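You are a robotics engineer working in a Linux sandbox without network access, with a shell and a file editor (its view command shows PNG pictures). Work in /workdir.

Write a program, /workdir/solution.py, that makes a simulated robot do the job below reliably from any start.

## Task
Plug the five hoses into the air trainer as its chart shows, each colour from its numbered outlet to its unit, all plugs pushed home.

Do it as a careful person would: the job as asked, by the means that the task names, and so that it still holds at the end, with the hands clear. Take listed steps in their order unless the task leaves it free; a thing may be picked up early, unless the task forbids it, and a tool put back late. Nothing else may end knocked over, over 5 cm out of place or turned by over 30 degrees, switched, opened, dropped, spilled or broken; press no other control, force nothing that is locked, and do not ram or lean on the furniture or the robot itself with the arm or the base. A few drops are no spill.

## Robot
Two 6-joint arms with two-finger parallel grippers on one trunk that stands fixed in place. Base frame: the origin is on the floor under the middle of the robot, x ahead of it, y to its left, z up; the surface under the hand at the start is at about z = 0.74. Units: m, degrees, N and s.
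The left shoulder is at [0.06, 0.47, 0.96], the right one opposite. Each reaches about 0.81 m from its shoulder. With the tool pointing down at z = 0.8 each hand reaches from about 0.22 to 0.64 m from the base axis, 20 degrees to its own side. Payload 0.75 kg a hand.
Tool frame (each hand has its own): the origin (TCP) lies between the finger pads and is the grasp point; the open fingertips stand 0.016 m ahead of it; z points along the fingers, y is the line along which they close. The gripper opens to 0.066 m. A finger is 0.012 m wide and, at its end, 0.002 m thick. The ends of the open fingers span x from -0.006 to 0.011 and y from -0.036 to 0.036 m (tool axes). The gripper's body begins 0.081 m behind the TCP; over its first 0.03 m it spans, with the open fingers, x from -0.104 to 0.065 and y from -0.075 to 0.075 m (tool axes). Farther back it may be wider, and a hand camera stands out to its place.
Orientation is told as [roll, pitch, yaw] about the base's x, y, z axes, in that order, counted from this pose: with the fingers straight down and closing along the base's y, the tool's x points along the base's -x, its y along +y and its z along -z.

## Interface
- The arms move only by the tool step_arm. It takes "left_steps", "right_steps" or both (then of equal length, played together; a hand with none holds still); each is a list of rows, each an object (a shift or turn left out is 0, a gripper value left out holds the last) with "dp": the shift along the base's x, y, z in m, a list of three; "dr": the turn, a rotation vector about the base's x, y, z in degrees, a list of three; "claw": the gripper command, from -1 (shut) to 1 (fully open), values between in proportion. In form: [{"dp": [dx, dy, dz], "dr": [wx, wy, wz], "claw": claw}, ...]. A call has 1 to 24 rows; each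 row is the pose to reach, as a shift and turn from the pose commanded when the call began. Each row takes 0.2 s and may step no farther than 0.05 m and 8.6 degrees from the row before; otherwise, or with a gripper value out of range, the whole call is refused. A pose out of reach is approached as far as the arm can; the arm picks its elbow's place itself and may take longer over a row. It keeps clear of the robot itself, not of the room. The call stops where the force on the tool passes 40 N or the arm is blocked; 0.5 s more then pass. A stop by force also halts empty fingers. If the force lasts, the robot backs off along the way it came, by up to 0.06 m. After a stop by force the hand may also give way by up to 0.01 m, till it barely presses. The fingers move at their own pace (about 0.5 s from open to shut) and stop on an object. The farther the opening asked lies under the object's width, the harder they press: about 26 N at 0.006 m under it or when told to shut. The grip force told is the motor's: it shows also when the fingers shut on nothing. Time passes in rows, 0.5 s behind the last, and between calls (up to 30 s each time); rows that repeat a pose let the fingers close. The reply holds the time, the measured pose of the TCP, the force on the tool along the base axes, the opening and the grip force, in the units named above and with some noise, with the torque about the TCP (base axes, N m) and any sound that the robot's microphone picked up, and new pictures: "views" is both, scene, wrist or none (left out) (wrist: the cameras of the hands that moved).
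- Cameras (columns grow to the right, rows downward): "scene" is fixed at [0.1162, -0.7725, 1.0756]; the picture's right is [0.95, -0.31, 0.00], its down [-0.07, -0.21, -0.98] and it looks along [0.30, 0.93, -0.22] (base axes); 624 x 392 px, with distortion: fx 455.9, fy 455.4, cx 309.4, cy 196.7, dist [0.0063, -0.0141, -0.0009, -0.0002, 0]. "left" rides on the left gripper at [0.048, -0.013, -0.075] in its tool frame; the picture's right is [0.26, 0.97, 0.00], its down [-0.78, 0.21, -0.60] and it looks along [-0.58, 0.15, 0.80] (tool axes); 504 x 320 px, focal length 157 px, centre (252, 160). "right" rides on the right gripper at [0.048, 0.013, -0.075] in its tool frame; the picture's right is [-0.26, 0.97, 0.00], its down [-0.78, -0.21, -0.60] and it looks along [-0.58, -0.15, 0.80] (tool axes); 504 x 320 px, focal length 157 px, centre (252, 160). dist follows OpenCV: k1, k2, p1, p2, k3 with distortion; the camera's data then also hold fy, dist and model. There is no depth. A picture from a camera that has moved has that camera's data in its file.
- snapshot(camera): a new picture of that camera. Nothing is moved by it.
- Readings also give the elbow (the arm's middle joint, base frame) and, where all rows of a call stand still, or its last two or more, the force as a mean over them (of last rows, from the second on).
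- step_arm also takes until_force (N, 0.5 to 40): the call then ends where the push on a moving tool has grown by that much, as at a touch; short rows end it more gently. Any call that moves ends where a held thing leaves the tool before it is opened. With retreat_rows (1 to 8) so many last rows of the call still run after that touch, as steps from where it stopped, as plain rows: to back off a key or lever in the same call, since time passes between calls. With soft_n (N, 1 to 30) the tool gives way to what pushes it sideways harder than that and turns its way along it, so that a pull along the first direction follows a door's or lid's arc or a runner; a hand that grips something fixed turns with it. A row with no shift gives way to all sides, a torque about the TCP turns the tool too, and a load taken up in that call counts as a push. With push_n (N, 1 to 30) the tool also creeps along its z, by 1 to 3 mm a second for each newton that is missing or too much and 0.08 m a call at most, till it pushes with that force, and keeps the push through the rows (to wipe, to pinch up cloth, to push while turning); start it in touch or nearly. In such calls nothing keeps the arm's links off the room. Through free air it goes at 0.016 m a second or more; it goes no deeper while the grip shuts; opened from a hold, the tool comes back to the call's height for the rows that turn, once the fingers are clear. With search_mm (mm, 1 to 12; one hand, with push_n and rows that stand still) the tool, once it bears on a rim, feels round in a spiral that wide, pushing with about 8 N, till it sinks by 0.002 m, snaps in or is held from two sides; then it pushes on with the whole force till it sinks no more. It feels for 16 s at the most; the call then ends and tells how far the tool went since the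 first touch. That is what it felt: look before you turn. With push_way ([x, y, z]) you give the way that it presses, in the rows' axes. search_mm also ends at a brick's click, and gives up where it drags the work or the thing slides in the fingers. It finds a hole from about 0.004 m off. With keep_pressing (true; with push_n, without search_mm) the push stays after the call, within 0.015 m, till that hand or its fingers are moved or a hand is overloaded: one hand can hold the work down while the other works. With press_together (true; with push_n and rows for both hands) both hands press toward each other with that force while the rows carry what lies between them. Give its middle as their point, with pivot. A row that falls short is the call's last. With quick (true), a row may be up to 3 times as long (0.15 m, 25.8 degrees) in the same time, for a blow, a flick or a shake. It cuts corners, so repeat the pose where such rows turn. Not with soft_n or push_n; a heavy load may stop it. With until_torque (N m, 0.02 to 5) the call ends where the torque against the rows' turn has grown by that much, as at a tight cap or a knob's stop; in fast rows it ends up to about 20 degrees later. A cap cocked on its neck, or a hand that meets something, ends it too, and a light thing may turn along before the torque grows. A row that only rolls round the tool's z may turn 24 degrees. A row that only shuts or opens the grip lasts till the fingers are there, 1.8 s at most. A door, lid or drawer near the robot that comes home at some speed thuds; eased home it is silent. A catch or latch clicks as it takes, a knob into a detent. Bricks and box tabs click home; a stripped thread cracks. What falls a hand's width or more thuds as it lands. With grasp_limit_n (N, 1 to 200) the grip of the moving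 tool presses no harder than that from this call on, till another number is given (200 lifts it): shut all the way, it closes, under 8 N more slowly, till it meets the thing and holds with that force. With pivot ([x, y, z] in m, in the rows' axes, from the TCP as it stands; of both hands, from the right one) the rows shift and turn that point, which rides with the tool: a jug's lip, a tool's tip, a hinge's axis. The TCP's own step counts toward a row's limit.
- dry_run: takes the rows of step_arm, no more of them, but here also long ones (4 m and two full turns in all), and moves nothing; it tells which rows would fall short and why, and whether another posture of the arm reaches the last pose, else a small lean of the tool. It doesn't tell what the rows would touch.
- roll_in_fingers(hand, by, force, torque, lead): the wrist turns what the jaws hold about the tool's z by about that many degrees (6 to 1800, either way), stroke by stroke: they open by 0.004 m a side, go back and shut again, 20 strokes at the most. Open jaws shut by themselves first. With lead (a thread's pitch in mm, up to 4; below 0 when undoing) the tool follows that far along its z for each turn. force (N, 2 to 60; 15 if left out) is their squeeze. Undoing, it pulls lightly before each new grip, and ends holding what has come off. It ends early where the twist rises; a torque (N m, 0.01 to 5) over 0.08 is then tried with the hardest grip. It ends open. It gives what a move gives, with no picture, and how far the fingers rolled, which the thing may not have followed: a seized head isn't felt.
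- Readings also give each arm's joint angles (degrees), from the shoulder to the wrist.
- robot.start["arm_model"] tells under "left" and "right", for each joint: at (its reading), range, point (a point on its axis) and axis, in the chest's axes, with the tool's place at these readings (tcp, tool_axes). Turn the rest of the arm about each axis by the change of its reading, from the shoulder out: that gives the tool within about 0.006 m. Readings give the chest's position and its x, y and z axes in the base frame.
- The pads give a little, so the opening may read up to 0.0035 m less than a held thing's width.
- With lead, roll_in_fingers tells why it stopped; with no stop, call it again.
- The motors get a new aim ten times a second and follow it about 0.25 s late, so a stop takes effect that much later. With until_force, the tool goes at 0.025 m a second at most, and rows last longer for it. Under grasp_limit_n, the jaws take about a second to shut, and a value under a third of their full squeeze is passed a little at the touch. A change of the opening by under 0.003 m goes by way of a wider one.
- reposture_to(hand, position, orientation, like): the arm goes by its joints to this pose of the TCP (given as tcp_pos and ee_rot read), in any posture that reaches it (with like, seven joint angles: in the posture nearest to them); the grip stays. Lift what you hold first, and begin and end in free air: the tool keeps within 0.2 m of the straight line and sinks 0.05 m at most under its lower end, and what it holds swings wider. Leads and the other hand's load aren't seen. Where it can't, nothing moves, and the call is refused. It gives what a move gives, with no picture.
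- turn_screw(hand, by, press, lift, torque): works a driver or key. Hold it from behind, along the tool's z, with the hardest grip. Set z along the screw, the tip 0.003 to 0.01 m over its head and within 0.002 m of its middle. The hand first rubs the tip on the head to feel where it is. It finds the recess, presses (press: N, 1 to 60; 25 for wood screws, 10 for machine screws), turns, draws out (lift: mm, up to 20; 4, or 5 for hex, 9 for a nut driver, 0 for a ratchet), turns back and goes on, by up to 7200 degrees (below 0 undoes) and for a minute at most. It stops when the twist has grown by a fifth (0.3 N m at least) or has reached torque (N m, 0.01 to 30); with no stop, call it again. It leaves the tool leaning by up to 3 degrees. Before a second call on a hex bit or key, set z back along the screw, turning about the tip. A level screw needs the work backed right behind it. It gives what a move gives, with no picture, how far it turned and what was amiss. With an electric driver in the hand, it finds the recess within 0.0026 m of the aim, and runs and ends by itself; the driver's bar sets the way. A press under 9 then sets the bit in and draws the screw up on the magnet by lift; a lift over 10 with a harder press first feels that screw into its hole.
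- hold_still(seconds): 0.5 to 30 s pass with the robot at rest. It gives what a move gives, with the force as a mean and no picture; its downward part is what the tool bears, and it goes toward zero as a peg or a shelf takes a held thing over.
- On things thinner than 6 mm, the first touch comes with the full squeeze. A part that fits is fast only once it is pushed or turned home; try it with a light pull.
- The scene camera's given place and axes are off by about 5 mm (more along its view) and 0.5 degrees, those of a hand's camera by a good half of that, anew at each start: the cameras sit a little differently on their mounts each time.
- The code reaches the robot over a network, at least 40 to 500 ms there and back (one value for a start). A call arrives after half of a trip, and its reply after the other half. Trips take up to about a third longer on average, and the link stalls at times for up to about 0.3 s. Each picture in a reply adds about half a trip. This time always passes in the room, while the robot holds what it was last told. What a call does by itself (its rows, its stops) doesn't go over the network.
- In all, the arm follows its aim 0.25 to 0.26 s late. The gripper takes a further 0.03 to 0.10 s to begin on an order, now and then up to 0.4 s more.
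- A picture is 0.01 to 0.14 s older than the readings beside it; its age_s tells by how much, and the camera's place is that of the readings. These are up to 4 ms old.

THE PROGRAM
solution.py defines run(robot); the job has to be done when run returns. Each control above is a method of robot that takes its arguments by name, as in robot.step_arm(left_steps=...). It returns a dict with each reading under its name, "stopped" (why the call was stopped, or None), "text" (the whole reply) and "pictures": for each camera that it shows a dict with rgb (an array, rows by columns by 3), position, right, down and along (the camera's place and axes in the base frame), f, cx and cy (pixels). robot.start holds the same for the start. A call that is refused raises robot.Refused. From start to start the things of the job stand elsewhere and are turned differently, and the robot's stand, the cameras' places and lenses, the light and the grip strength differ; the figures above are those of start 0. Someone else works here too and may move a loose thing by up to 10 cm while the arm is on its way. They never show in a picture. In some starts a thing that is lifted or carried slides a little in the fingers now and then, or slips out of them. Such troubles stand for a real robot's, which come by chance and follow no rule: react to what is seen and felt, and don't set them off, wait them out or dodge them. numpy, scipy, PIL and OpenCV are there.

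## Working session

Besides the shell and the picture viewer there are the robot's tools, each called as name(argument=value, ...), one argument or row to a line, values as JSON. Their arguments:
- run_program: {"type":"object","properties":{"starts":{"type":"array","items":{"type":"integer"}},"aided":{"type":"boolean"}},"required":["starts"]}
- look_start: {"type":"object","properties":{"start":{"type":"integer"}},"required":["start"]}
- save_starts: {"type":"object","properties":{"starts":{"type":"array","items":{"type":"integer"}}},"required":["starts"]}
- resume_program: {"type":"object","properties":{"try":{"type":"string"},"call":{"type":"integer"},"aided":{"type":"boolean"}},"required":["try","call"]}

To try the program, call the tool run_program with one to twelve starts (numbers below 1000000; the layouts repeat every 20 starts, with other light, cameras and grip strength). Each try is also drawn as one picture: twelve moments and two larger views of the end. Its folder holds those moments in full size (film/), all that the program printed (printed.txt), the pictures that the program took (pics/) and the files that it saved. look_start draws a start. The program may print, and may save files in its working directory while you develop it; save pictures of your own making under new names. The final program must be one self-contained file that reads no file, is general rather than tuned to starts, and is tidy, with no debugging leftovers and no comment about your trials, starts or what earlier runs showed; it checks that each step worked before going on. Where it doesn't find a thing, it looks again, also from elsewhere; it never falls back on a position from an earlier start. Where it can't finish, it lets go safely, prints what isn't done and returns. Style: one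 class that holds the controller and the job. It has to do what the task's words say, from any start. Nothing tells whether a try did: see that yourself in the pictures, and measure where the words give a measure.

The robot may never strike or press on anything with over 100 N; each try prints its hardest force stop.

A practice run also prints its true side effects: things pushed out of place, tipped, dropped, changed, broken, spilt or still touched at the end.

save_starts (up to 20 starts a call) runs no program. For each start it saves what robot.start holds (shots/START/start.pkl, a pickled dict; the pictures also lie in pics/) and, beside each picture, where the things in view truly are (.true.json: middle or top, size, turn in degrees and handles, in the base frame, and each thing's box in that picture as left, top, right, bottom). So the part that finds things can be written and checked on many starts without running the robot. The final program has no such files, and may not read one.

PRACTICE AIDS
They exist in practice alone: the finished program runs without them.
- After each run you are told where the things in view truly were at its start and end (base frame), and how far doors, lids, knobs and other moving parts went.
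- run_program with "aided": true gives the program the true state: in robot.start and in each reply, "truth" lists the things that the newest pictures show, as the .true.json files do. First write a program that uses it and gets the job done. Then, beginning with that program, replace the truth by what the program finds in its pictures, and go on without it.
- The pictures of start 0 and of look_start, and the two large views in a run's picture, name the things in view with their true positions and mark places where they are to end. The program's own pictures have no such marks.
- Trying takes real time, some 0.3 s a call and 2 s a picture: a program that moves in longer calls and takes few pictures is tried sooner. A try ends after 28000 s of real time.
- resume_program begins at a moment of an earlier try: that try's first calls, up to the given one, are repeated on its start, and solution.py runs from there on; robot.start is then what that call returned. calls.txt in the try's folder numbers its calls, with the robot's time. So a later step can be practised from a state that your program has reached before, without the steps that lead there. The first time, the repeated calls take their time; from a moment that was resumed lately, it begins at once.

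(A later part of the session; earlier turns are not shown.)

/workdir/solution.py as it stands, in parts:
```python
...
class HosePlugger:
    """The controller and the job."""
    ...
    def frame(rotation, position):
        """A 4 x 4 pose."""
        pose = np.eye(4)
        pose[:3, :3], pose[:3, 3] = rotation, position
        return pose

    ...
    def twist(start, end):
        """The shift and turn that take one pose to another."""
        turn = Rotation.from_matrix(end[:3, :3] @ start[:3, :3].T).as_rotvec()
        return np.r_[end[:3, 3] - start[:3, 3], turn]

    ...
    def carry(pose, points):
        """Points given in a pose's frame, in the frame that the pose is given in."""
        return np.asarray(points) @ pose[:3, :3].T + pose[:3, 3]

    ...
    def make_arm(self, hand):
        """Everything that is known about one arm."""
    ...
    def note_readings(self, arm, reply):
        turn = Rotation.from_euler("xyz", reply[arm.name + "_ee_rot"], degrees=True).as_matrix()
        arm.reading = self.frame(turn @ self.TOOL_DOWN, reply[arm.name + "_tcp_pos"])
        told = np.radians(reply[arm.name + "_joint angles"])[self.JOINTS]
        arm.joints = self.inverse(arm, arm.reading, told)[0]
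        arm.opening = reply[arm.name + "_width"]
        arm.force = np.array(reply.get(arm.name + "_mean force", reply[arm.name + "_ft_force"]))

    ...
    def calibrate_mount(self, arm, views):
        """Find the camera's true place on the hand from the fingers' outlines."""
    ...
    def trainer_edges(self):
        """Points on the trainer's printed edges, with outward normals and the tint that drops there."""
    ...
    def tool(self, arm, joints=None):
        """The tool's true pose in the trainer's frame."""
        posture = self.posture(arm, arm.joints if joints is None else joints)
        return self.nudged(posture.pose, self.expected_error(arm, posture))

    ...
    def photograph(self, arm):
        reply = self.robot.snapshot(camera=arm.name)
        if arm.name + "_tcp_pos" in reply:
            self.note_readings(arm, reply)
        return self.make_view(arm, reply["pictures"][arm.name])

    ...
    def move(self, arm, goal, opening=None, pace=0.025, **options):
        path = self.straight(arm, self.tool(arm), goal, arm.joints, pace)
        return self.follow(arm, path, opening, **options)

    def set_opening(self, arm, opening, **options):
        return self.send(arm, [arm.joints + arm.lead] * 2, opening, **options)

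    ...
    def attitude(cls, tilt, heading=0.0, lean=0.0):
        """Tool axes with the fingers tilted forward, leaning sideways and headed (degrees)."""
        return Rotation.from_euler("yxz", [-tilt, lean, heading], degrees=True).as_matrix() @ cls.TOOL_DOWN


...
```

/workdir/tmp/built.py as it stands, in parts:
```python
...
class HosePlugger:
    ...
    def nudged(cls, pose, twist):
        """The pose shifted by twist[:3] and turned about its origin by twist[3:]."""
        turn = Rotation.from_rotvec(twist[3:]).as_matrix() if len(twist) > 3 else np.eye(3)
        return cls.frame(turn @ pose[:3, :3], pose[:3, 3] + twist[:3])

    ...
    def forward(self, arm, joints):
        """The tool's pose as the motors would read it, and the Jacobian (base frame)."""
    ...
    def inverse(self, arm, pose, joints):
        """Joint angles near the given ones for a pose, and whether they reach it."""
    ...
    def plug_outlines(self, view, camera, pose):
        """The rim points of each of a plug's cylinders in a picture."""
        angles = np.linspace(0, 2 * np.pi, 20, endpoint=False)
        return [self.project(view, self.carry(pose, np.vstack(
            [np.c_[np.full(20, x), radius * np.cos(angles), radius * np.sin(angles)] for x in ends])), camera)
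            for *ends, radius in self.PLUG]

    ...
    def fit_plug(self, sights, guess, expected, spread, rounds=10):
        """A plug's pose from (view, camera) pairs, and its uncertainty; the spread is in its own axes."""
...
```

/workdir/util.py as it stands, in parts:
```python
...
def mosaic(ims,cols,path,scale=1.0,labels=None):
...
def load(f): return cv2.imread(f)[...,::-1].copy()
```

```bash
cd /workdir; cat src/25_gp.py src/30_move.py src/45_plugfit.py exp1.py devwrap.py dev.py util.py
```

```text
    # ---------------------------------------------- correcting the pose readings

    def posture(self, arm, joints):
        """What the error of a pose reading depends on: joint offsets, sag and the arm's stand."""
        pose, jacobian = self.forward(arm, joints)
        pose = self.base @ pose
        jacobian = np.kron(np.eye(2), self.base[:3, :3]) @ jacobian
        stand = np.eye(6)
        stand[:3, 3:] = np.cross(np.eye(3), pose[:3, 3]).T
        basis = np.hstack([jacobian * [0.008, 0.003, 0.005, 0.03, 0.025, 0.045],
                           jacobian[:, 1:3] * jacobian[2, 1:3] * 0.005,
                           stand * [0.007, 0.007, 0.005, 0.003, 0.003, 0.02],
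                           np.vstack([np.zeros((3, 3)), pose[:3, :3]]) * 0.002])
        return Record(joints=joints, pose=pose, basis=basis)

    @staticmethod
    def error_covariance(these, those):
        """How the reading errors of two lists of postures go together."""
        apart = ((np.array([p.joints for p in these])[:, None] - [p.joints for p in those]) ** 2).sum(-1)
        alike = np.exp(-apart / 2) + 0.3 * np.exp(-apart / 0.05)
        return (np.vstack([p.basis for p in these]) @ np.vstack([p.basis for p in those]).T
                + np.kron(alike, np.diag([0.0004 ** 2] * 3 + [0.0016 ** 2] * 3)))

    def learn_error(self, arm, posture, error, information):
        """Add a measured reading error to the arm's Gaussian-process model."""
        posture.error = error
        posture.noise = np.linalg.inv(information + np.eye(6)) + np.diag([1e-4 ** 2] * 3 + [7e-4 ** 2] * 3)
        arm.fixes = arm.fixes[:6] + arm.fixes[6:][-30:] + [posture]
        gram = self.error_covariance(arm.fixes, arm.fixes)
        for index, fix in enumerate(arm.fixes):
            gram[6 * index:6 * index + 6, 6 * index:6 * index + 6] += fix.noise
        arm.gram = gram
        arm.weights = np.linalg.solve(gram, np.concatenate([fix.error for fix in arm.fixes]))

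    def expected_error(self, arm, posture):
        return self.error_covariance([posture], arm.fixes) @ arm.weights if arm.fixes else np.zeros(6)

    def tool(self, arm, joints=None):
        """The tool's true pose in the trainer's frame."""
        posture = self.posture(arm, arm.joints if joints is None else joints)
        return self.nudged(posture.pose, self.expected_error(arm, posture))

    def joints_for(self, arm, pose, joints=None, rounds=3):
        """Joint angles that truly put the tool at a pose; None if it is out of reach."""
        joints = arm.joints if joints is None else joints
        for _ in range(rounds):
            aim = self.forward(arm, joints)[0] @ np.linalg.inv(self.tool(arm, joints))
            aim = aim @ pose if _ else np.linalg.inv(self.base) @ pose
            joints, reached = self.inverse(arm, aim, joints)
        inside = np.all((joints > arm.limits[:, 0] + 0.02) & (joints < arm.limits[:, 1] - 0.02))
        return joints if reached and inside else None

    def locate(self, view):
        """Give a view its true camera pose, and learn from it."""
        arm = view.arm
        view.fingers = self.finger_mask(view, arm.mount)
        view.clear = cv2.erode(1 - view.fingers, np.ones((7, 7)), borderValue=0).astype(np.float32)
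        posture = self.posture(arm, view.joints)
        covariance = self.error_covariance([posture], [posture])
        if arm.fixes:
            shared = self.error_covariance([posture], arm.fixes)
            covariance = covariance - shared @ np.linalg.solve(arm.gram, shared.T)
        covariance = covariance + covariance.T + np.diag([3e-4 ** 2] * 3 + [1.5e-3 ** 2] * 3)
        tool = self.tool(arm, view.joints)
        unsure = np.trace(covariance[:3, :3]) > 0.002 ** 2 or np.trace(covariance[3:, 3:]) > 0.012 ** 2
        fit = self.fit_trainer(view, tool, covariance,
                               self.search_trainer(view, tool, covariance) if unsure else np.zeros(6))
        view.located = fit is not None and fit.matched >= (100 if unsure else 30) and fit.share > 0.45
        view.dev = fit
        if view.located:
            change = np.linalg.solve(fit.information + 0.01 * np.linalg.inv(covariance), fit.pull)
            self.learn_error(arm, posture, self.twist(posture.pose, self.nudged(tool, change)), fit.information)
        view.tool = self.tool(arm, view.joints)
        view.camera = view.tool @ arm.mount
        return view

    def photograph(self, arm):
        reply = self.robot.snapshot(camera=arm.name)
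        if arm.name + "_tcp_pos" in reply:
            self.note_readings(arm, reply)
        return self.make_view(arm, reply["pictures"][arm.name])

    def look(self, arm):
        return self.locate(self.photograph(arm))

    # ------------------------------------------------------------------ moving

    def send(self, arm, commands, opening=None, **options):
        """Run one call whose rows are these commanded joint angles."""
        start = self.forward(arm, arm.joints + arm.lead)[0]
        rows = []
        for joints in commands:
            change = self.twist(start, self.forward(arm, joints)[0])
            rows.append({"dp": change[:3].tolist(), "dr": np.degrees(change[3:]).tolist()})
            if opening is not None:
                rows[-1]["claw"] = float(np.clip(2 * opening / self.FULL_OPENING - 1, -1, 1))
        reply = self.robot.step_arm(**{arm.name + "_steps": rows}, **options)
        self.note_readings(arm, reply)
        arm.lead = np.zeros(6) if reply["stopped"] else commands[-1] - arm.joints
        return reply

    def follow(self, arm, path, opening=None, **options):
        """Go through free air along joint angles, leading each joint by its stiction."""
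        commands, before, lead = [], arm.joints, arm.lead
        for joints in path:
            step = joints - before
            lead = np.where(np.abs(step) > 4e-4, np.sign(step) * self.STICTION, lead)
            commands.append(joints + lead)
            before = joints
        for first in range(0, len(commands), 24):
            reply = self.send(arm, commands[first:first + 24], opening, **options)
            if reply["stopped"]:
                break
        arm.lead = np.clip(arm.lead, -self.STICTION, self.STICTION)
        if not reply["stopped"]:
            arm.lead = np.where(np.abs(step) > 0.005, lead, arm.lead)
        return reply

    def straight(self, arm, start, goal, joints, pace=0.025):
        """Joint angles along a straight line; None where the arm can't follow it."""
        change = self.twist(start, goal)
        count = int(np.ceil(max(np.linalg.norm(change[:3]) / pace, np.linalg.norm(change[3:]) / 0.09, 1)))
        path = []
        for share in np.arange(1, count + 1) / count:
            joints = self.joints_for(arm, self.nudged(start, change * share), joints)
            if joints is None:
                return None
            path.append(joints)
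        return path

    def move(self, arm, goal, opening=None, pace=0.025, **options):
        path = self.straight(arm, self.tool(arm), goal, arm.joints, pace)
        return self.follow(arm, path, opening, **options)

    def set_opening(self, arm, opening, **options):
        return self.send(arm, [arm.joints + arm.lead] * 2, opening, **options)

    @classmethod
    def attitude(cls, tilt, heading=0.0, lean=0.0):
        """Tool axes with the fingers tilted forward, leaning sideways and headed (degrees)."""
        return Rotation.from_euler("yxz", [-tilt, lean, heading], degrees=True).as_matrix() @ cls.TOOL_DOWN

    # ------------------------------------------------------- a plug's exact pose

    def plug_outlines(self, view, camera, pose):
        """The rim points of each of a plug's cylinders in a picture."""
        angles = np.linspace(0, 2 * np.pi, 20, endpoint=False)
        return [self.project(view, self.carry(pose, np.vstack(
            [np.c_[np.full(20, x), radius * np.cos(angles), radius * np.sin(angles)] for x in ends])), camera)
            for *ends, radius in self.PLUG]

    def plug_layers(self, view, camera, pose, pixels):
        """The share of each pixel that shows each cylinder and, last, the background."""
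        outlines = self.plug_outlines(view, camera, pose)
        eye = (camera[:3, 3] - pose[:3, 3]) @ pose[:3, 0]
        layers = np.ones((len(outlines) + 1, *pixels.shape[:-1]))
        for part in np.argsort(np.maximum(self.PLUG[:, 0] - eye, eye - self.PLUG[:, 1])):
            layers[part] = layers[-1] * (0.5 - 0.5 * np.tanh(self.hull_distance(pixels, outlines[part]) / 0.8))
            layers[-1] -= layers[part]
        return layers

    def plug_evidence(self, view, camera, pose):
        """Normal equations that draw a plug's outlines onto the colour edges near them."""
        corners = np.vstack(self.plug_outlines(view, camera, pose))
        left, top = np.maximum(corners.min(0) - 6, 0).astype(int)
        right, bottom = np.minimum(corners.max(0) + 7, view.image.shape[1::-1]).astype(int)
        if right < left + 8 or bottom < top + 8 or (right - left) * (bottom - top) > 30000:
            return np.zeros((6, 6)), np.zeros(6)
        pixels = np.stack(np.meshgrid(np.arange(left, right), np.arange(top, bottom)), -1).astype(float)
        image = view.image[top:bottom, left:right]
        image = (image - 0.5 * image.mean(2, keepdims=True)) / (image.mean() + 10)
        layers, slope = self.slopes(lambda change: self.plug_layers(
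            view, camera, pose @ self.nudged(np.eye(4), change), pixels), np.zeros(6), 1e-5)
        cores = [layer[..., None] ** 4 + 1e-12 for layer in layers]
        colours = np.array([cv2.GaussianBlur(image * core, (0, 0), 1.3)
                            / cv2.GaussianBlur(core, (0, 0), 1.3)[..., None] for core in cores])
        miss = image - (colours * layers[..., None]).sum(0)
        slope = np.einsum("lyxc,lyxp->yxcp", colours, slope)
        trust = view.unhidden[top:bottom, left:right] * (layers[0] < 0.03) / (1 + (miss ** 2).sum(2) / 0.25 ** 2)
        weighted = (slope * trust[..., None, None]).reshape(-1, 6).T / 0.25 ** 2
        self.dev = (pixels, colours, miss, trust, slope)
        return weighted @ slope.reshape(-1, 6), weighted @ miss.ravel()

    def fit_plug(self, sights, guess, expected, spread, rounds=10):
        """A plug's pose from (view, camera) pairs, and its uncertainty; the spread is in its own axes."""
        pose, precision = guess, np.diag(np.array(spread) ** -2.0)
        for _ in range(rounds):
            evidence = [self.plug_evidence(view, camera, pose) for view, camera in sights]
            information = sum(item[0] for item in evidence) + precision
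            pull = sum(item[1] for item in evidence) + precision @ self.twist(np.eye(4), np.linalg.inv(pose) @ expected)
            change = np.linalg.solve(information, pull)
            pose = pose @ self.nudged(np.eye(4), 1.6 * change)
            if np.abs(change * [1, 1, 1, 0, 0.02, 0.02]).max() < 2e-5:
                break
        return pose, np.sqrt(np.diag(np.linalg.inv(information)))


def run(robot):
    s=HosePlugger.__new__(HosePlugger);s.robot=robot;s.random=np.random.default_rng(0);s.edges=s.trainer_edges()
    s.base=s.frame(np.eye(3),[-0.5,0.053,-0.7425])
    A={h:s.make_arm(h) for h in s.HANDS}
    for a in A.values(): a.lead=np.zeros(6)
    P=lambda p,*a: s.frame(s.attitude(*a),p)
    def plugs(c='black'): return [((s.carry(s.base,t['centre'])*1000).round(1).tolist(),t['yaw'],t['tilt']) for t in robot.last.get('truth',[]) if t['name']==c+' hose plug']
    def go(a,T,n=1,**k):
        for i in range(n):
            o=s.move(a,T,**k);print('  err',s.twist(T,s.tool(a))*[1e3,1e3,1e3,57,57,57],o['stopped'] or '')
    def look(a):
        v=s.look(a);print('look',v.located,v.dev and (v.dev.matched,round(v.dev.share,2),v.dev.change*1000),v.tool[:3,3]*1000,plugs());return v
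    go(A['left'],P([-0.17,0.36,0.28],20));a=A['right']
    go(a,P([-0.1,-0.35,0.41],60,-15));v=[s.photograph(a)];print(robot.last['text']);s.set_opening(a,0.02);v.append(s.photograph(a));print(s.calibrate_mount(a,v))
    go(a,P([-0.14,0,0.23],30),opening=0.066);look(a)
    go(a,P([-0.08,-0.1,0.11],35));look(a)
    go(a,P([-0.062,-0.167,0.05],20,-8),3,opening=0.032);look(a)
    go(a,P([-0.062,-0.167,0.024],20,-8),3);look(a)
    go(a,P([-0.062,-0.167,0.017],20,-8),1,pace=0.003);look(a)
    s.set_opening(a,0);look(a)
    T=s.tool(a);c=np.array(plugs()[0][0])/1000;c[2]=0.0075
    H=np.linalg.inv(T)@s.frame(Rotation.from_euler('z',plugs()[0][1]+90,degrees=True).as_matrix(),c);print(H[:3,3]*1000);H[1,3]=0
    go(a,P([-0.062,-0.167,0.06],20,-8));look(a)
    G=lambda x: s.frame(np.eye(3),[x-0.024,-0.072,0.044])@np.linalg.inv(H)
    go(a,G(-0.015),3);look(a)
    go(a,G(-0.004),4);look(a)
    go(a,G(-0.003),2);look(a)
    print(len(robot.log))
    for x in np.arange(0,0.03,0.002):
        go(a,G(min(x,0.018)),1);print(a.force,[l for l in robot.last['text'].split('\n') if not l.startswith(('t:','right','left'))])
    look(a)
    s.set_opening(a,0.026);look(a)
    go(a,P([-0.05,-0.072,0.12],20));look(a)
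    robot.snapshot(camera='scene')


# ---- development only
import pickle as _pickle, traceback as _tb
class _Logged:
    def __init__(s, robot):
        s._r = robot; s.start = robot.start; s.Refused = robot.Refused; s.log = [('start', {}, robot.start)]; s.last = robot.start; s.notes = []
    def __getattr__(s, name):
        def call(**k):
            o = getattr(s._r, name)(**k); s.log.append((name, k, o)); s.last = o
            return o
        return call
_run = run
def run(robot):
    np.set_printoptions(precision=2, suppress=True, linewidth=200)
    r = _Logged(robot)
    try:
        _run(r)
    except Exception:
        print(_tb.format_exc())
    finally:
        _pickle.dump((r.log, r.notes), open('log.pkl', 'wb'))
import os
os.environ.setdefault('OMP_NUM_THREADS','1');os.environ.setdefault('OPENBLAS_NUM_THREADS','1')
from util import *
from types import SimpleNamespace as Record
from scipy.spatial.transform import Rotation as Rot
def source(): return ''.join(open(f).read() for f in sorted(glob.glob('/workdir/src/*.py')))
open('/workdir/tmp/built.py','w').write(source())
import sys;sys.path.insert(0,'/workdir/tmp')
from built import HosePlugger as H
import pickle,json,numpy as np,cv2,glob,os
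np.set_printoptions(precision=4,suppress=True,linewidth=200)
def ray(p,u,v):
    d=np.array(p['along'])+np.array(p['right'])*(u-p['cx'])/p['f']+np.array(p['down'])*(v-p['cy'])/p.get('fy',p['f'])
    return d/np.linalg.norm(d)
def hit(p,u,v,ax,val):
    d=ray(p,u,v);o=np.array(p['position']);return o+d*(val-o[ax])/d[ax]
def mosaic(ims,cols,path,scale=1.0,labels=None):
    ims=[cv2.resize(i,None,fx=scale,fy=scale,interpolation=cv2.INTER_CUBIC if scale>1 else cv2.INTER_AREA) if scale!=1 else i.copy() for i in ims]
    h=max(i.shape[0] for i in ims);w=max(i.shape[1] for i in ims)
    rows=(len(ims)+cols-1)//cols
    M=np.zeros((rows*h,cols*w,3),np.uint8)
    for k,i in enumerate(ims):
        i=np.ascontiguousarray(i)
        if labels: cv2.putText(i,str(labels[k]),(3,14),0,0.5,(255,0,255),1)
        M[k//cols*h:k//cols*h+i.shape[0],k%cols*w:k%cols*w+i.shape[1]]=i
    cv2.imwrite(path,M[...,::-1])
def load(f): return cv2.imread(f)[...,::-1].copy()
```

View /workdir/start0/pics/000_scene.png

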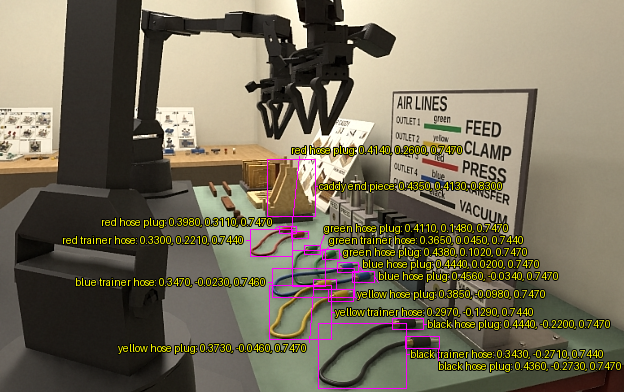

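```bash
cd /workdir; python -c "
import pickle
log,notes=pickle.load(open('runs/006_start0/log.pkl','rb'))
print(log[5][2]['text'])
for t in log[0][2]['truth']: print(t)
"; ls runs/006_start0; tail -30 runs/006_start0/calls.txt | cut -c1-200
```

```text
taken
{'name': 'green trainer hose', 'centre': [0.365, 0.045, 0.744], 'corners': [[0.333, -0.019, 0.743], [0.365, -0.025, 0.743], [0.419, 0.09, 0.747], [0.391, 0.137, 0.747]], 'top_z': 0.747}
{'name': 'green hose plug', 'centre': [0.411, 0.148, 0.747], 'size': [0.015, 0.015, 0.048], 'yaw': -59.0, 'tilt': 90, 'foot_top_z': [0.74, 0.755]}
{'name': 'green hose plug', 'centre': [0.438, 0.102, 0.747], 'size': [0.015, 0.015, 0.048], 'yaw': -59.0, 'tilt': 90, 'foot_top_z': [0.74, 0.755]}
{'name': 'yellow trainer hose', 'centre': [0.297, -0.129, 0.744], 'corners': [[0.243, -0.174, 0.743], [0.27, -0.198, 0.743], [0.362, -0.103, 0.747], [0.351, -0.051, 0.747]], 'top_z': 0.747}
{'name': 'yellow hose plug', 'centre': [0.373, -0.046, 0.747], 'size': [0.015, 0.015, 0.048], 'yaw': -78.0, 'tilt': 90, 'foot_top_z': [0.74, 0.755]}
{'name': 'yellow hose plug', 'centre': [0.385, -0.098, 0.747], 'size': [0.015, 0.015, 0.048], 'yaw': -78.0, 'tilt': 90, 'foot_top_z': [0.74, 0.755]}
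{'name': 'red trainer hose', 'centre': [0.33, 0.221, 0.744], 'corners': [[0.28, 0.172, 0.743], [0.309, 0.152, 0.743], [0.393, 0.253, 0.747], [0.376, 0.305, 0.747]], 'top_z': 0.747}
{'name': 'red hose plug', 'centre': [0.398, 0.311, 0.747], 'size': [0.015, 0.015, 0.048], 'yaw': -72.0, 'tilt': 90, 'foot_top_z': [0.74, 0.755]}
{'name': 'red hose plug', 'centre': [0.414, 0.26, 0.747], 'size': [0.015, 0.015, 0.048], 'yaw': -72.0, 'tilt': 90, 'foot_top_z': [0.74, 0.755]}
{'name': 'blue trainer hose', 'centre': [0.347, -0.023, 0.746], 'corners': [[0.294, -0.007, 0.748], [0.285, -0.057, 0.743], [0.433, -0.038, 0.747], [0.421, 0.014, 0.747]], 'top_z': 0.751}
{'name': 'blue hose plug', 'centre': [0.444, 0.02, 0.747], 'size': [0.015, 0.015, 0.048], 'yaw': -77.0, 'tilt': 90, 'foot_top_z': [0.739, 0.756]}
{'name': 'blue hose plug', 'centre': [0.456, -0.034, 0.747], 'size': [0.015, 0.015, 0.048], 'yaw': -78.0, 'tilt': 90, 'foot_top_z': [0.74, 0.755]}
{'name': 'black trainer hose', 'centre': [0.343, -0.271, 0.744], 'corners': [[0.278, -0.3, 0.743], [0.3, -0.326, 0.743], [0.414, -0.27, 0.747], [0.421, -0.216, 0.747]], 'top_z': 0.747}
{'name': 'black hose plug', 'centre': [0.444, -0.22, 0.747], 'size': [0.015, 0.015, 0.048], 'yaw': -98.0, 'tilt': 90, 'foot_top_z': [0.74, 0.755]}
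{'name': 'black hose plug', 'centre': [0.436, -0.273, 0.747], 'size': [0.015, 0.015, 0.048], 'yaw': -98.0, 'tilt': 90, 'foot_top_z': [0.74, 0.755]}
{'name': 'caddy end piece', 'centre': [0.435, 0.413, 0.83], 'size': [0.012, 0.134, 0.168], 'yaw': -90.0, 'tilt': 0, 'foot_top_z': [0.746, 0.914]}
calls.txt
film
film.png
log.pkl
pics
printed.txt
solution.py
27 29.2 s snapshot
28 30.3 s step_arm
29 31.1 s step_arm
30 32.0 s step_arm
31 32.8 s step_arm
32 32.9 s snapshot
33 33.8 s step_arm
34 34.6 s step_arm
35 34.7 s snapshot
36 35.6 s step_arm
37 36.5 s step_arm
38 37.3 s step_arm
39 38.1 s step_arm
40 39.0 s step_arm
41 39.8 s step_arm
42 40.6 s step_arm
43 41.4 s step_arm
44 42.4 s step_arm
45 43.2 s step_arm
46 44.0 s step_arm
47 44.9 s step_arm
48 45.7 s step_arm
49 46.5 s step_arm
50 47.3 s step_arm
51 47.5 s snapshot
52 48.4 s step_arm
53 48.5 s snapshot
54 50.0 s step_arm
55 50.1 s snapshot
56 50.3 s snapshot
```

```bash
cd /workdir; cat > exp1.py <<'EOF'


def run(robot):
    s=HosePlugger.__new__(HosePlugger);s.robot=robot;s.random=np.random.default_rng(0);s.edges=s.trainer_edges()
    s.base=s.frame(np.eye(3),[-0.5,0.053,-0.74])
    A={h:s.make_arm(h) for h in s.HANDS}
    for a in A.values(): a.lead=np.zeros(6)
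    P=lambda p,*a: s.frame(s.attitude(*a),p)
    def plugs(c='black'): return [((s.carry(s.base,t['centre'])*1000).round(1).tolist(),t['yaw'],t['tilt']) for t in robot.last.get('truth',[]) if t['name']==c+' hose plug']
    def go(a,T,n=1,**k):
        for i in range(n):
            o=s.move(a,T,**k);print('  err',s.twist(T,s.tool(a))*[1e3,1e3,1e3,57,57,57],o['stopped'] or '')
    def look(a):
        v=s.look(a);v.unhidden=cv2.erode(1-v.fingers,np.ones((3,3))).astype(np.float32);print('look',v.located,v.dev and (v.dev.matched,round(v.dev.share,2)),v.tool[:3,3]*1000,plugs());return v
    extra=lambda:[l for l in robot.last['text'].split('\n') if not l.startswith(('right','left','chest'))]
    go(A['left'],P([-0.17,0.36,0.28],20));a=A['right']
    go(a,P([-0.1,-0.35,0.41],60,-15));v=[s.photograph(a)];s.set_opening(a,0.02);v.append(s.photograph(a));print(s.calibrate_mount(a,v))
    go(a,P([-0.14,0,0.23],30),opening=0.066);look(a)
    go(a,P([-0.08,-0.1,0.11],35));look(a)
    go(a,P([-0.062,-0.167,0.05],20,-8),2,opening=0.032);look(a)
    go(a,P([-0.062,-0.167,0.026],20,-8),2)
    go(a,P([-0.062,-0.167,0.019],20,-8),1,pace=0.003);look(a)
    s.set_opening(a,0);look(a)
    T=s.tool(a);c=np.array(plugs()[0][0])/1000;c[2]=0.0075
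    H=np.linalg.inv(T)@s.frame(Rotation.from_euler('z',plugs()[0][1]+90,degrees=True).as_matrix(),c)@s.frame(np.eye(3),[-0.002,0,0]);H[1,3]=0
    def held(v,H):
        F,sd=s.fit_plug([(v,a.mount)],H,H,[0.003,0.0005,0.002,0.001,0.1,0.03]);print('held',F[:3,3]*1000,'axis',F[:3,0]*57,'tip',s.carry(F,[0.026,0,0])*1000,'sd',sd*1000,'tipW',s.carry(v.tool@F,[0.026,0,0])*1000,(v.tool@F)[:3,0]*57);robot.notes.append((len(robot.log)-1,v.tool,a.mount,F));return F
    print(H[:3,3]*1000,H[:3,0]*57)
    go(a,P([-0.062,-0.167,0.06],20,-8));F=held(look(a),H)
    G=lambda x: s.frame(np.eye(3),[x-0.026,-0.072,0.048])@np.linalg.inv(F)
    go(a,G(-0.015),2);F=held(look(a),H)
    go(a,G(-0.004),3);F=held(look(a),H)
    print(len(robot.log))
    o=robot.step_arm(right_steps=[{}]*5,push_n=10,push_way=[1,0,0],search_mm=4);s.note_readings(a,o);print(robot.last['text'])
    held(look(a),H)
    s.set_opening(a,0.026);look(a)
    go(a,P([-0.05,-0.072,0.12],20));look(a)
    robot.snapshot(camera='scene')
EOF
cat src/*.py exp1.py devwrap.py > solution.py
```

```text
(no output)
```

run_program(
  starts=[0],
  aided=true,
)

```text
start 0: the program ran to its end; ended at 52 s after 34 calls; force stops 0; side effects: none; picture: runs/007_start0/film.png
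truly, at the start (base frame, m): green trainer hose middle [0.365, 0.045, 0.744]; green hose plug middle [0.411, 0.148, 0.747], turned -59.0 degrees; green hose plug middle [0.438, 0.102, 0.747], turned -59.0 degrees; yellow trainer hose middle [0.297, -0.129, 0.744]; yellow hose plug middle [0.373, -0.046, 0.747], turned -78.0 degrees; yellow hose plug middle [0.385, -0.098, 0.747], turned -78.0 degrees; red trainer hose middle [0.33, 0.221, 0.744]; red hose plug middle [0.398, 0.311, 0.747], turned -72.0 degrees; red hose plug middle [0.414, 0.26, 0.747], turned -72.0 degrees; blue trainer hose middle [0.347, -0.023, 0.746]; blue hose plug middle [0.444, 0.02, 0.747], turned -77.0 degrees; blue hose plug middle [0.456, -0.034, 0.747], turned -78.0 degrees; black trainer hose middle [0.343, -0.271, 0.744]; black hose plug middle [0.444, -0.22, 0.747], turned -98.0 degrees; black hose plug middle [0.436, -0.273, 0.747], turned -98.0 degrees; caddy end piece middle [0.435, 0.413, 0.83], turned -90.0 degrees
truly, at the end (base frame, m): green trainer hose middle [0.365, 0.045, 0.744]; green hose plug middle [0.411, 0.148, 0.747], turned -59.0 degrees; green hose plug middle [0.438, 0.102, 0.747], turned -59.0 degrees; yellow trainer hose middle [0.297, -0.129, 0.744]; yellow hose plug middle [0.373, -0.046, 0.747], turned -78.0 degrees; yellow hose plug middle [0.385, -0.098, 0.747], turned -78.0 degrees; red trainer hose middle [0.33, 0.221, 0.744]; red hose plug middle [0.398, 0.311, 0.747], turned -72.0 degrees; red hose plug middle [0.414, 0.26, 0.747], turned -72.0 degrees; blue trainer hose middle [0.347, -0.023, 0.746]; blue hose plug middle [0.444, 0.02, 0.747], turned -77.0 degrees; blue hose plug middle [0.456, -0.034, 0.747], turned -78.0 degrees; black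 trainer hose middle [0.374, -0.19, 0.754]; black hose plug middle [0.483, -0.126, 0.786], turned -89.0 degrees; black hose plug middle [0.452, -0.265, 0.748], turned -139.0 degrees; caddy end piece middle [0.435, 0.413, 0.83], turned -90.0 degrees
.88  6.3 ] tipW [ -27.68 -171.67   48.34] [56.2  -8.89  3.32]
  err [-1.78 -0.01 -5.08 -0.34  0.3   0.  ] 
  err [ 1.87 -1.2  -0.11  0.03  0.19 -0.19] 
look True (130, np.float64(0.96)) [-47.15 -72.59  62.41] [([-41.0, -73.0, 51.0], -90.0, 87), ([-58.0, -214.0, 8.0], -136.0, 90)]
held [-2.59 -0.03 14.59] axis [-53.35  -1.54  20.02] tip [-26.93  -0.74  23.72] sd [ 0.59  0.13  0.49  1.   13.83  7.56] tipW [-14.54 -72.92  47.41] [56.86 -0.83 -3.87]
  err [ 0.96  0.82  1.69  0.53  0.24 -0.19] 
  err [ 1.3  -0.27  0.54  0.04 -0.13  0.25] 
  err [-0.26 -0.98 -1.21 -0.24 -0.23  0.05] 
look True (170, np.float64(0.95)) [-37.77 -73.22  59.9 ] [([-31.0, -73.0, 49.0], -89.0, 91), ([-57.0, -213.0, 8.0], -139.0, 90)]
held [-3.39 -0.37 16.48] axis [-54.46  -0.81  16.79] tip [-28.24  -0.74  24.14] sd [ 0.52  0.12  0.51  1.   13.31  6.05] tipW [ -2.79 -73.08  47.36] [56.88  0.75  3.64]
28
t: 48.3
left_tcp_pos: [0.3277, 0.309, 1.0248]
left_ee_rot: [-0.8, -20.2, 0.1]
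left_ft_force: [0.7, -0.8, 0.6]
left_mean force: [0.49, -0.53, -0.03]
left_ft_torque: [0.05, 0.08, 0.01]
left_width: 0.066
left_grip_force: 0.0
left_joint angles: [38.5, -19.1, 0.0, 118.8, -13.1, 64.3, 42.4]
left_elbow: [0.0272, 0.4959, 1.263]
right_tcp_pos: [0.476, -0.1243, 0.7964]
right_ee_rot: [1.1, -17.8, -0.6]
right_ft_force: [-1.6, -1.0, 0.2]
right_mean force: [-10.83, -1.45, -0.41]
right_ft_torque: [0.08, -0.04, 0.02]
right_width: 0.0136
right_grip_force: 26.1
right_joint angles: [44.0, 40.7, 0.0, 81.9, -16.5, 45.0, 54.8]
right_elbow: [0.2331, -0.3031, 1.148]
right joints allow a turn about the tool's z of: [120.0, -230.0]
the right tool went since the first touch: [0.0099, -0.0017, 0.0008]
chest position: [0.0001, 0.0001, 0.96]
chest axes: [[1.0, 0.0, 0.0], [0.0, 1.0, 0.0], [0.0, 0.0, 1.0]]
stopped in row 5 (right hand): it sank and bears again, or is held from two sides; the commanded pose is now the measured one
look True (171, np.float64(0.83)) [-21.41 -73.49  55.05] [([-17.0, -73.0, 45.0], -87.0, 99), ([-48.0, -212.0, 8.0], -138.0, 90)]
held [ 0.73  0.17 10.16] axis [-54.12  -0.94  17.87] tip [-23.95  -0.26  18.31] sd [ 0.6   0.13  0.54  1.   14.08  7.73] tipW [  7.01 -72.25  45.07] [56.94  2.69 -0.21]
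look True (138, np.float64(0.8)) [-20.57 -73.99  55.31] [([-17.0, -73.0, 46.0], -89.0, 97), ([-48.0, -212.0, 8.0], -139.0, 90)]
  err [ 4.04  3.27  6.85  0.2  -0.9   0.62] 
look True (392, np.float64(0.98)) [-45.92 -68.61 126.8 ] [([-17.0, -73.0, 46.0], -89.0, 97), ([-48.0, -212.0, 8.0], -139.0, 90)]
```

```bash
cd /workdir; cat > showheld.py <<'EOF'
from dev import *
import sys
log,notes=pickle.load(open(sys.argv[1]+'/log.pkl','rb'))
s=H.__new__(H)
ims=[];lab=[]
N={n[0]:n for n in notes}
for i,(n,k,o) in enumerate(log):
    if n=='snapshot' and i>=int(sys.argv[2]) and 'right' in o['pictures']:
        p=o['pictures']['right'];im=p['rgb'];x0,y0=170,70;S=3
        c=cv2.resize(im[y0:y0+150,x0:x0+150],None,fx=S,fy=S,interpolation=cv2.INTER_CUBIC)
        if i in N:
            v=Record(focal=p['f'],centre=np.array([p['cx'],p['cy']])-0.5)
            for ol in s.plug_outlines(v,N[i][2],N[i][3]):
                q=((ol-[x0,y0]+0.5)*S-0.5)
                cv2.polylines(c,[cv2.convexHull((q*16).astype(np.int32))],True,(255,0,255),1,cv2.LINE_AA,4)
        ims.append(c[::-1,::-1]);lab.append(i)
mosaic(ims,3,'tmp/m.png',1,lab)
EOF
python showheld.py runs/007_start0 17; ls runs/007_start0/pics | tail -3
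```

```text
039_right.png
040_scene.json
040_scene.png
```

View /workdir/tmp/m.png

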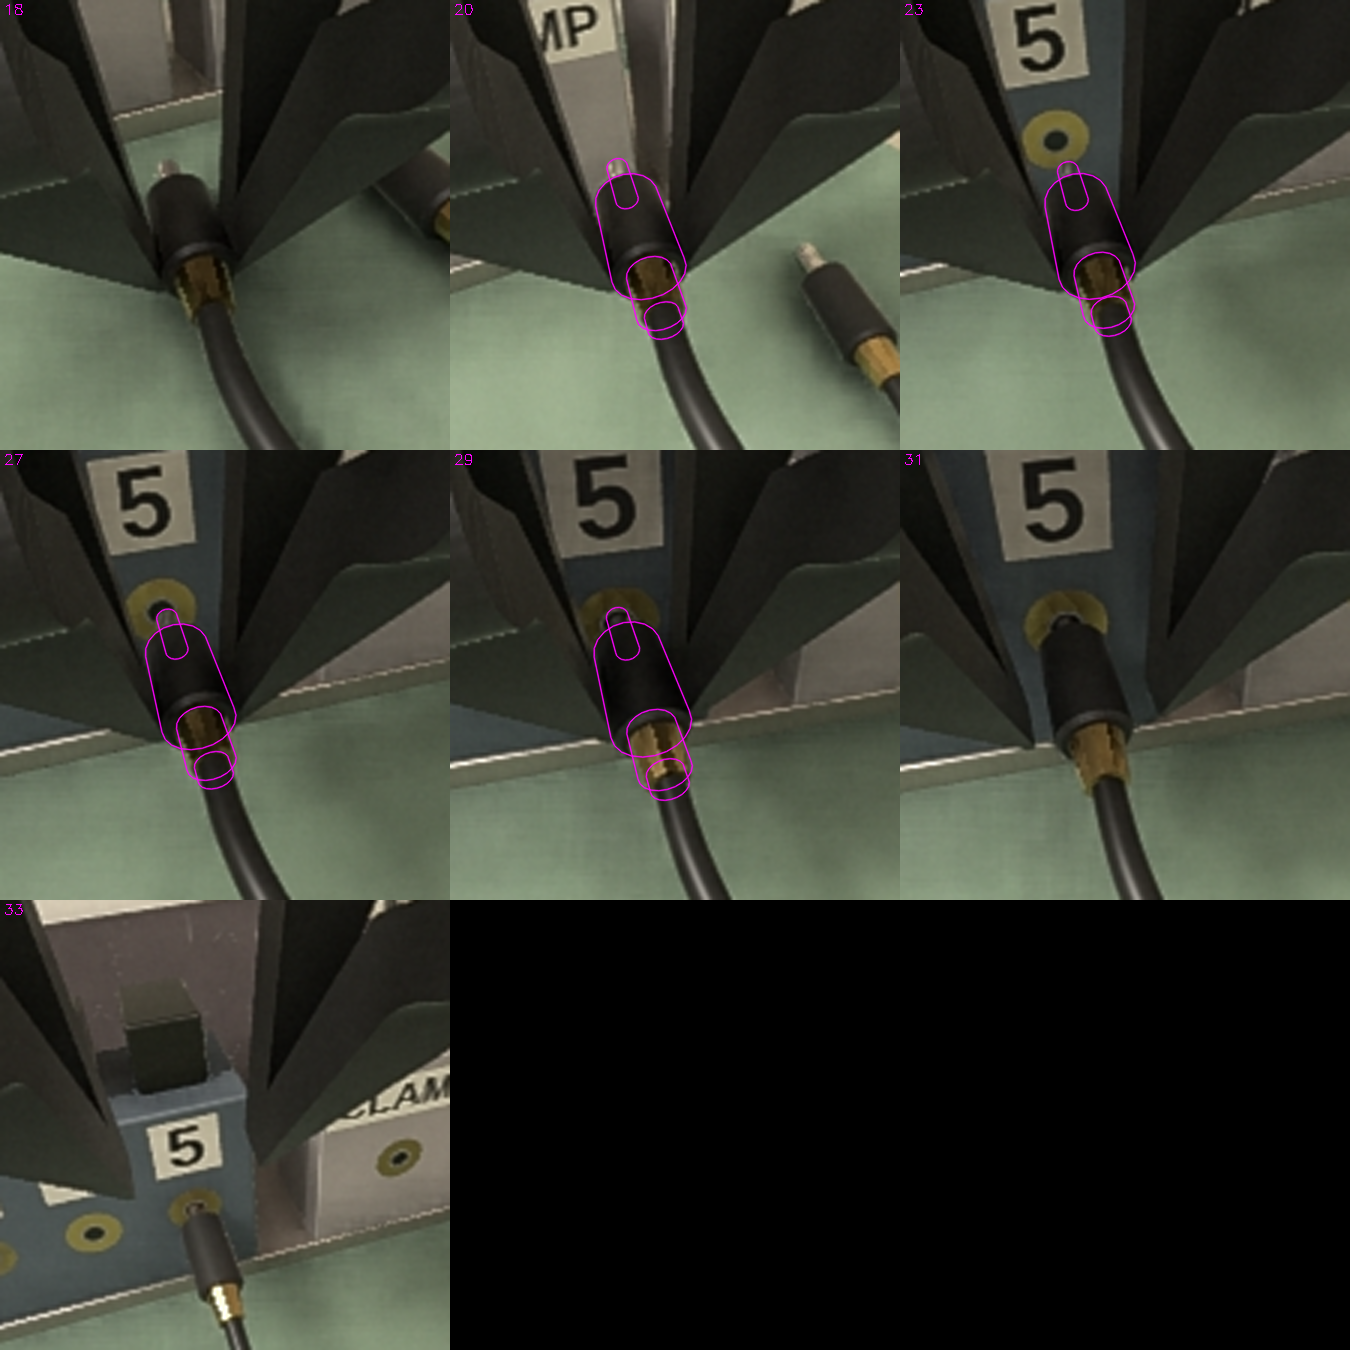

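```bash
cd /workdir; cat > exp2.py <<'EOF'


def run(robot):
    import os;print(os.getcwd(),os.path.exists('/workdir/runs/007_start0/log.pkl'))
    B=np.array([-0.5,0.053,-0.74])
    def plugs(c='black'): return [(((B+t['centre'])*1000).round(1).tolist(),t['yaw'],t['tilt']) for t in robot.last.get('truth',[]) if t['name']==c+' hose plug'][:1]
    def do(rows,**k):
        o=robot.step_arm(right_steps=rows,views='wrist',**k);print(k,(B+o['right_tcp_pos'])*1000,o['right_ee_rot'],o.get('right_mean force'),plugs(),[l for l in o['text'].split('\n') if not l.startswith(('right','left','chest'))])
    do([{}]*2)
    do([{'dp':[0,0,0.005]}]*2)
    for f in (8,11,14,17,20): do([{}]*8,push_n=f,push_way=[1,0,0])
    for i in range(6): do([{'dp':[-0.003,0,0]}]*3)
EOF
cat src/*.py exp2.py devwrap.py > solution.py; sed -n 26,31p runs/007_start0/calls.txt
```

```text
26 28.9 s step_arm
27 29.0 s snapshot
28 48.3 s step_arm
29 48.4 s snapshot
30 49.8 s step_arm
31 49.9 s snapshot
```

resume_program(
  try="007_start0",
  call=29,
  aided=true,
)

```text
start 0: the program ran to its end; ended at 70 s after 13 calls; force stops 0; side effects: black hose a is still touched; picture: runs/008_start0/film.png
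truly, at the start (base frame, m): green trainer hose middle [0.365, 0.045, 0.744]; green hose plug middle [0.411, 0.148, 0.747], turned -59.0 degrees; green hose plug middle [0.438, 0.102, 0.747], turned -59.0 degrees; yellow trainer hose middle [0.297, -0.129, 0.744]; yellow hose plug middle [0.373, -0.046, 0.747], turned -78.0 degrees; yellow hose plug middle [0.385, -0.098, 0.747], turned -78.0 degrees; red trainer hose middle [0.33, 0.221, 0.744]; red hose plug middle [0.398, 0.311, 0.747], turned -72.0 degrees; red hose plug middle [0.414, 0.26, 0.747], turned -72.0 degrees; blue trainer hose middle [0.347, -0.023, 0.746]; blue hose plug middle [0.444, 0.02, 0.747], turned -77.0 degrees; blue hose plug middle [0.456, -0.034, 0.747], turned -78.0 degrees; black trainer hose middle [0.343, -0.271, 0.744]; black hose plug middle [0.444, -0.22, 0.747], turned -98.0 degrees; black hose plug middle [0.436, -0.273, 0.747], turned -98.0 degrees; caddy end piece middle [0.435, 0.413, 0.83], turned -90.0 degrees
truly, at the end (base frame, m): green trainer hose middle [0.365, 0.045, 0.744]; green hose plug middle [0.411, 0.148, 0.747], turned -59.0 degrees; green hose plug middle [0.438, 0.102, 0.747], turned -59.0 degrees; yellow trainer hose middle [0.297, -0.129, 0.744]; yellow hose plug middle [0.373, -0.046, 0.747], turned -78.0 degrees; yellow hose plug middle [0.385, -0.098, 0.747], turned -78.0 degrees; red trainer hose middle [0.33, 0.221, 0.744]; red hose plug middle [0.398, 0.311, 0.747], turned -72.0 degrees; red hose plug middle [0.414, 0.26, 0.747], turned -72.0 degrees; blue trainer hose middle [0.347, -0.023, 0.746]; blue hose plug middle [0.444, 0.02, 0.747], turned -77.0 degrees; blue hose plug middle [0.456, -0.034, 0.747], turned -78.0 degrees; black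 trainer hose middle [0.376, -0.189, 0.753]; black hose plug middle [0.485, -0.126, 0.785], turned -89.0 degrees; black hose plug middle [0.453, -0.265, 0.748], turned -140.0 degrees; caddy end piece middle [0.435, 0.413, 0.83], turned -90.0 degrees
/workdir/runs/008_start0 True
{} [-23.9 -71.2  56.6] [1.1, -17.8, -0.6] [-1.56, -1.27, -0.57] [([-17.0, -73.0, 45.0], -87.0, 99)] ['t: 49.5']
{} [-24.1 -71.5  56.8] [0.8, -17.7, -0.1] None [([-17.0, -74.0, 45.0], -87.0, 99)] ['t: 50.6']
{'push_n': 8, 'push_way': [1, 0, 0]} [-23.1 -70.5  58. ] [0.4, -16.4, -1.0] [-9.33, -6.38, 0.79] [([-16.0, -73.0, 46.0], -88.0, 95)] ['t: 52.9']
{'push_n': 11, 'push_way': [1, 0, 0]} [-22.5 -70.3  58. ] [0.4, -16.3, -1.1] [-14.48, -9.78, 3.76] [([-16.0, -73.0, 46.0], -89.0, 95)] ['t: 55.1']
{'push_n': 14, 'push_way': [1, 0, 0]} [-21.6 -69.9  57.4] [0.2, -16.0, -1.1] [-17.65, -11.84, 4.69] [([-15.0, -73.0, 46.0], -89.0, 96)] ['t: 57.4']
{'push_n': 17, 'push_way': [1, 0, 0]} [-20.5 -69.6  55.7] [0.0, -15.5, -1.1] [-20.61, -13.73, 6.39] [([-15.0, -72.0, 45.0], -91.0, 99)] ['t: 59.7']
{'push_n': 20, 'push_way': [1, 0, 0]} [-18.3 -69.5  54.7] [-0.1, -15.2, -1.3] [-23.26, -15.35, 7.23] [([-15.0, -72.0, 44.0], -91.0, 100)] ['t: 62.0']
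{} [-18.3 -69.5  54.7] [-0.1, -15.2, -1.4] [-20.31, -12.62, 7.81] [([-15.0, -72.0, 44.0], -91.0, 100)] ['t: 63.3']
{} [-17.5 -69.5  54.3] [0.0, -15.5, -1.2] [-13.37, -7.15, 9.81] [([-15.0, -72.0, 44.0], -91.0, 101)] ['t: 64.6']
{} [-17.6 -69.8  54.4] [0.2, -15.9, -1.1] [-9.06, -3.73, 6.87] [([-15.0, -72.0, 44.0], -91.0, 101)] ['t: 65.8']
{} [-17.6 -70.   54.5] [0.4, -16.2, -1.1] [-6.58, -1.98, 5.93] [([-15.0, -73.0, 44.0], -91.0, 101)] ['t: 67.1']
{} [-18.  -70.3  54.5] [0.5, -16.5, -1.0] [-3.15, 0.56, 3.52] [([-15.0, -73.0, 44.0], -90.0, 100)] ['t: 68.4']
{} [-18.2 -70.7  54.9] [0.8, -16.9, -0.9] [1.53, 3.0, 1.13] [([-15.0, -73.0, 45.0], -89.0, 99)] ['t: 69.7']
```

```bash
cd /workdir; cat $(ls -d runs/008*)/printed.txt | head -9
```

```text
/workdir/runs/008_start0 True
{} [-23.9 -71.2  56.6] [1.1, -17.8, -0.6] [-1.56, -1.27, -0.57] [([-17.0, -73.0, 45.0], -87.0, 99)] ['t: 49.5']
{} [-24.1 -71.5  56.8] [0.8, -17.7, -0.1] None [([-17.0, -74.0, 45.0], -87.0, 99)] ['t: 50.6']
{'push_n': 8, 'push_way': [1, 0, 0]} [-23.1 -70.5  58. ] [0.4, -16.4, -1.0] [-9.33, -6.38, 0.79] [([-16.0, -73.0, 46.0], -88.0, 95)] ['t: 52.9']
{'push_n': 11, 'push_way': [1, 0, 0]} [-22.5 -70.3  58. ] [0.4, -16.3, -1.1] [-14.48, -9.78, 3.76] [([-16.0, -73.0, 46.0], -89.0, 95)] ['t: 55.1']
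{'push_n': 14, 'push_way': [1, 0, 0]} [-21.6 -69.9  57.4] [0.2, -16.0, -1.1] [-17.65, -11.84, 4.69] [([-15.0, -73.0, 46.0], -89.0, 96)] ['t: 57.4']
{'push_n': 17, 'push_way': [1, 0, 0]} [-20.5 -69.6  55.7] [0.0, -15.5, -1.1] [-20.61, -13.73, 6.39] [([-15.0, -72.0, 45.0], -91.0, 99)] ['t: 59.7']
{'push_n': 20, 'push_way': [1, 0, 0]} [-18.3 -69.5  54.7] [-0.1, -15.2, -1.3] [-23.26, -15.35, 7.23] [([-15.0, -72.0, 44.0], -91.0, 100)] ['t: 62.0']
{} [-18.3 -69.5  54.7] [-0.1, -15.2, -1.4] [-20.31, -12.62, 7.81] [([-15.0, -72.0, 44.0], -91.0, 100)] ['t: 63.3']
```

```bash
cd /workdir; cat > stiff.py <<'EOF'
from dev import *
import sys
for run in ['006_start0','007_start0','005_start1','005_start3','005_start4']:
  L=pickle.load(open(f'runs/{run}/log.pkl','rb'))
  log=L[0] if isinstance(L,tuple) else L
  st=log[0][2] if 'arm_model' in log[0][2] else pickle.load(open('shots/%s/start.pkl'%run.split('start')[1],'rb'))
  for hand in ('right','left')[:1+('005' in run)]:
    s=H.__new__(H);s.robot=Record(start=st);a=s.make_arm(hand)
    cmd=a.reading.copy();X=[];Y=[]
    for n,k,o in log:
        if hand+'_steps' in k and hand+'_tcp_pos' in o:
            r=k[hand+'_steps'][-1];cmd=s.nudged(cmd,np.r_[r.get('dp',[0,0,0]),np.radians(r.get('dr',[0,0,0]))])
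            s.note_readings(a,o)
            if o['stopped']: cmd=a.reading.copy();continue
            qc=s.inverse(a,cmd,a.joints)[0];J=s.forward(a,a.joints)[1]
            X.append(qc-a.joints);Y.append(-J.T@np.r_[o[hand+'_ft_force'],o[hand+'_ft_torque']])
    X=np.array(X);Y=np.array(Y)
    if not len(X): continue
    print(run,hand,len(X))
    print('  K',np.array([np.polyfit(X[:,j],Y[:,j],1)[0] for j in range(6)]),'r',np.array([np.corrcoef(X[:,j],Y[:,j])[0,1] for j in range(6)]).round(2),'sd',np.degrees(X.std(0)).round(2))
EOF
python stiff.py; python - <<'EOF'
from util import *
import glob
f=sorted(glob.glob('runs/008_start0/pics/*right.png'));print(f)
ims=[cv2.resize(load(x)[110:200,220:310],None,fx=5,fy=5,interpolation=cv2.INTER_CUBIC)[::-1,::-1] for x in (f[1],f[5],f[7])]
im=load('runs/007_start0/pics/040_scene.png');ims.append(cv2.resize(im[250:340,380:470],None,fx=5,fy=5,interpolation=cv2.INTER_CUBIC))
mosaic(ims,4,'tmp/m.png')
EOF
```

```text
006_start0 right 38
  K [ 65.4716  43.4227 140.774   51.3956 101.9305   1.8982] r [0.99 0.48 0.85 0.89 0.59 0.36] sd [2.52 0.82 0.94 0.96 0.47 0.59]
007_start0 right 18
  K [ 27.9872  30.3498  40.8836  -4.4592 -25.2792  -0.8005] r [ 0.26  0.62  0.75 -0.61 -0.35 -0.28] sd [0.16 0.72 0.83 0.51 0.35 0.63]
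005_start1 right 16
  K [-11.4693   1.5732  34.8413  -1.7625 -43.0395   0.0297] r [-0.11  0.05  0.72 -0.34 -0.63  0.02] sd [0.18 0.66 1.13 1.01 0.51 1.1 ]
005_start1 left 16
  K [-43.4279   8.8259  57.6171  -2.3865 -65.6903  -0.0145] r [-0.26  0.32  0.87 -0.25 -0.67 -0.01] sd [0.17 0.59 0.83 0.63 0.38 0.68]
005_start3 right 16
  K [ -9.3932  16.8529  60.8403  -8.0942 -68.7416  -0.9732] r [-0.08  0.56  0.9  -0.67 -0.76 -0.35] sd [0.15 0.66 0.78 0.49 0.39 0.49]
005_start3 left 16
  K [ -3.9595   6.8235  41.0105  -4.5602 -39.2992  -0.1669] r [-0.06  0.2   0.77 -0.56 -0.48 -0.19] sd [0.26 0.65 1.13 1.09 0.46 1.18]
005_start4 right 16
  K [ 22.5845  11.3638  53.6192  -2.5248 -58.0584  -0.1772] r [ 0.19  0.31  0.8  -0.26 -0.6  -0.12] sd [0.17 0.66 0.9  0.77 0.41 0.8 ]
005_start4 left 16
  K [  2.0709   7.55    60.9845  -4.3403 -59.4843  -0.0786] r [ 0.01  0.24  0.81 -0.43 -0.54 -0.04] sd [0.16 0.65 0.89 0.77 0.4  0.75]
['runs/008_start0/pics/036_right.png', 'runs/008_start0/pics/037_right.png', 'runs/008_start0/pics/038_right.png', 'runs/008_start0/pics/039_right.png', 'runs/008_start0/pics/040_right.png', 'runs/008_start0/pics/042_right.png', 'runs/008_start0/pics/043_right.png', 'runs/008_start0/pics/044_right.png', 'runs/008_start0/pics/046_right.png', 'runs/008_start0/pics/047_right.png', 'runs/008_start0/pics/048_right.png', 'runs/008_start0/pics/049_right.png', 'runs/008_start0/pics/051_right.png', 'runs/008_start0/pics/052_right.png']
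```

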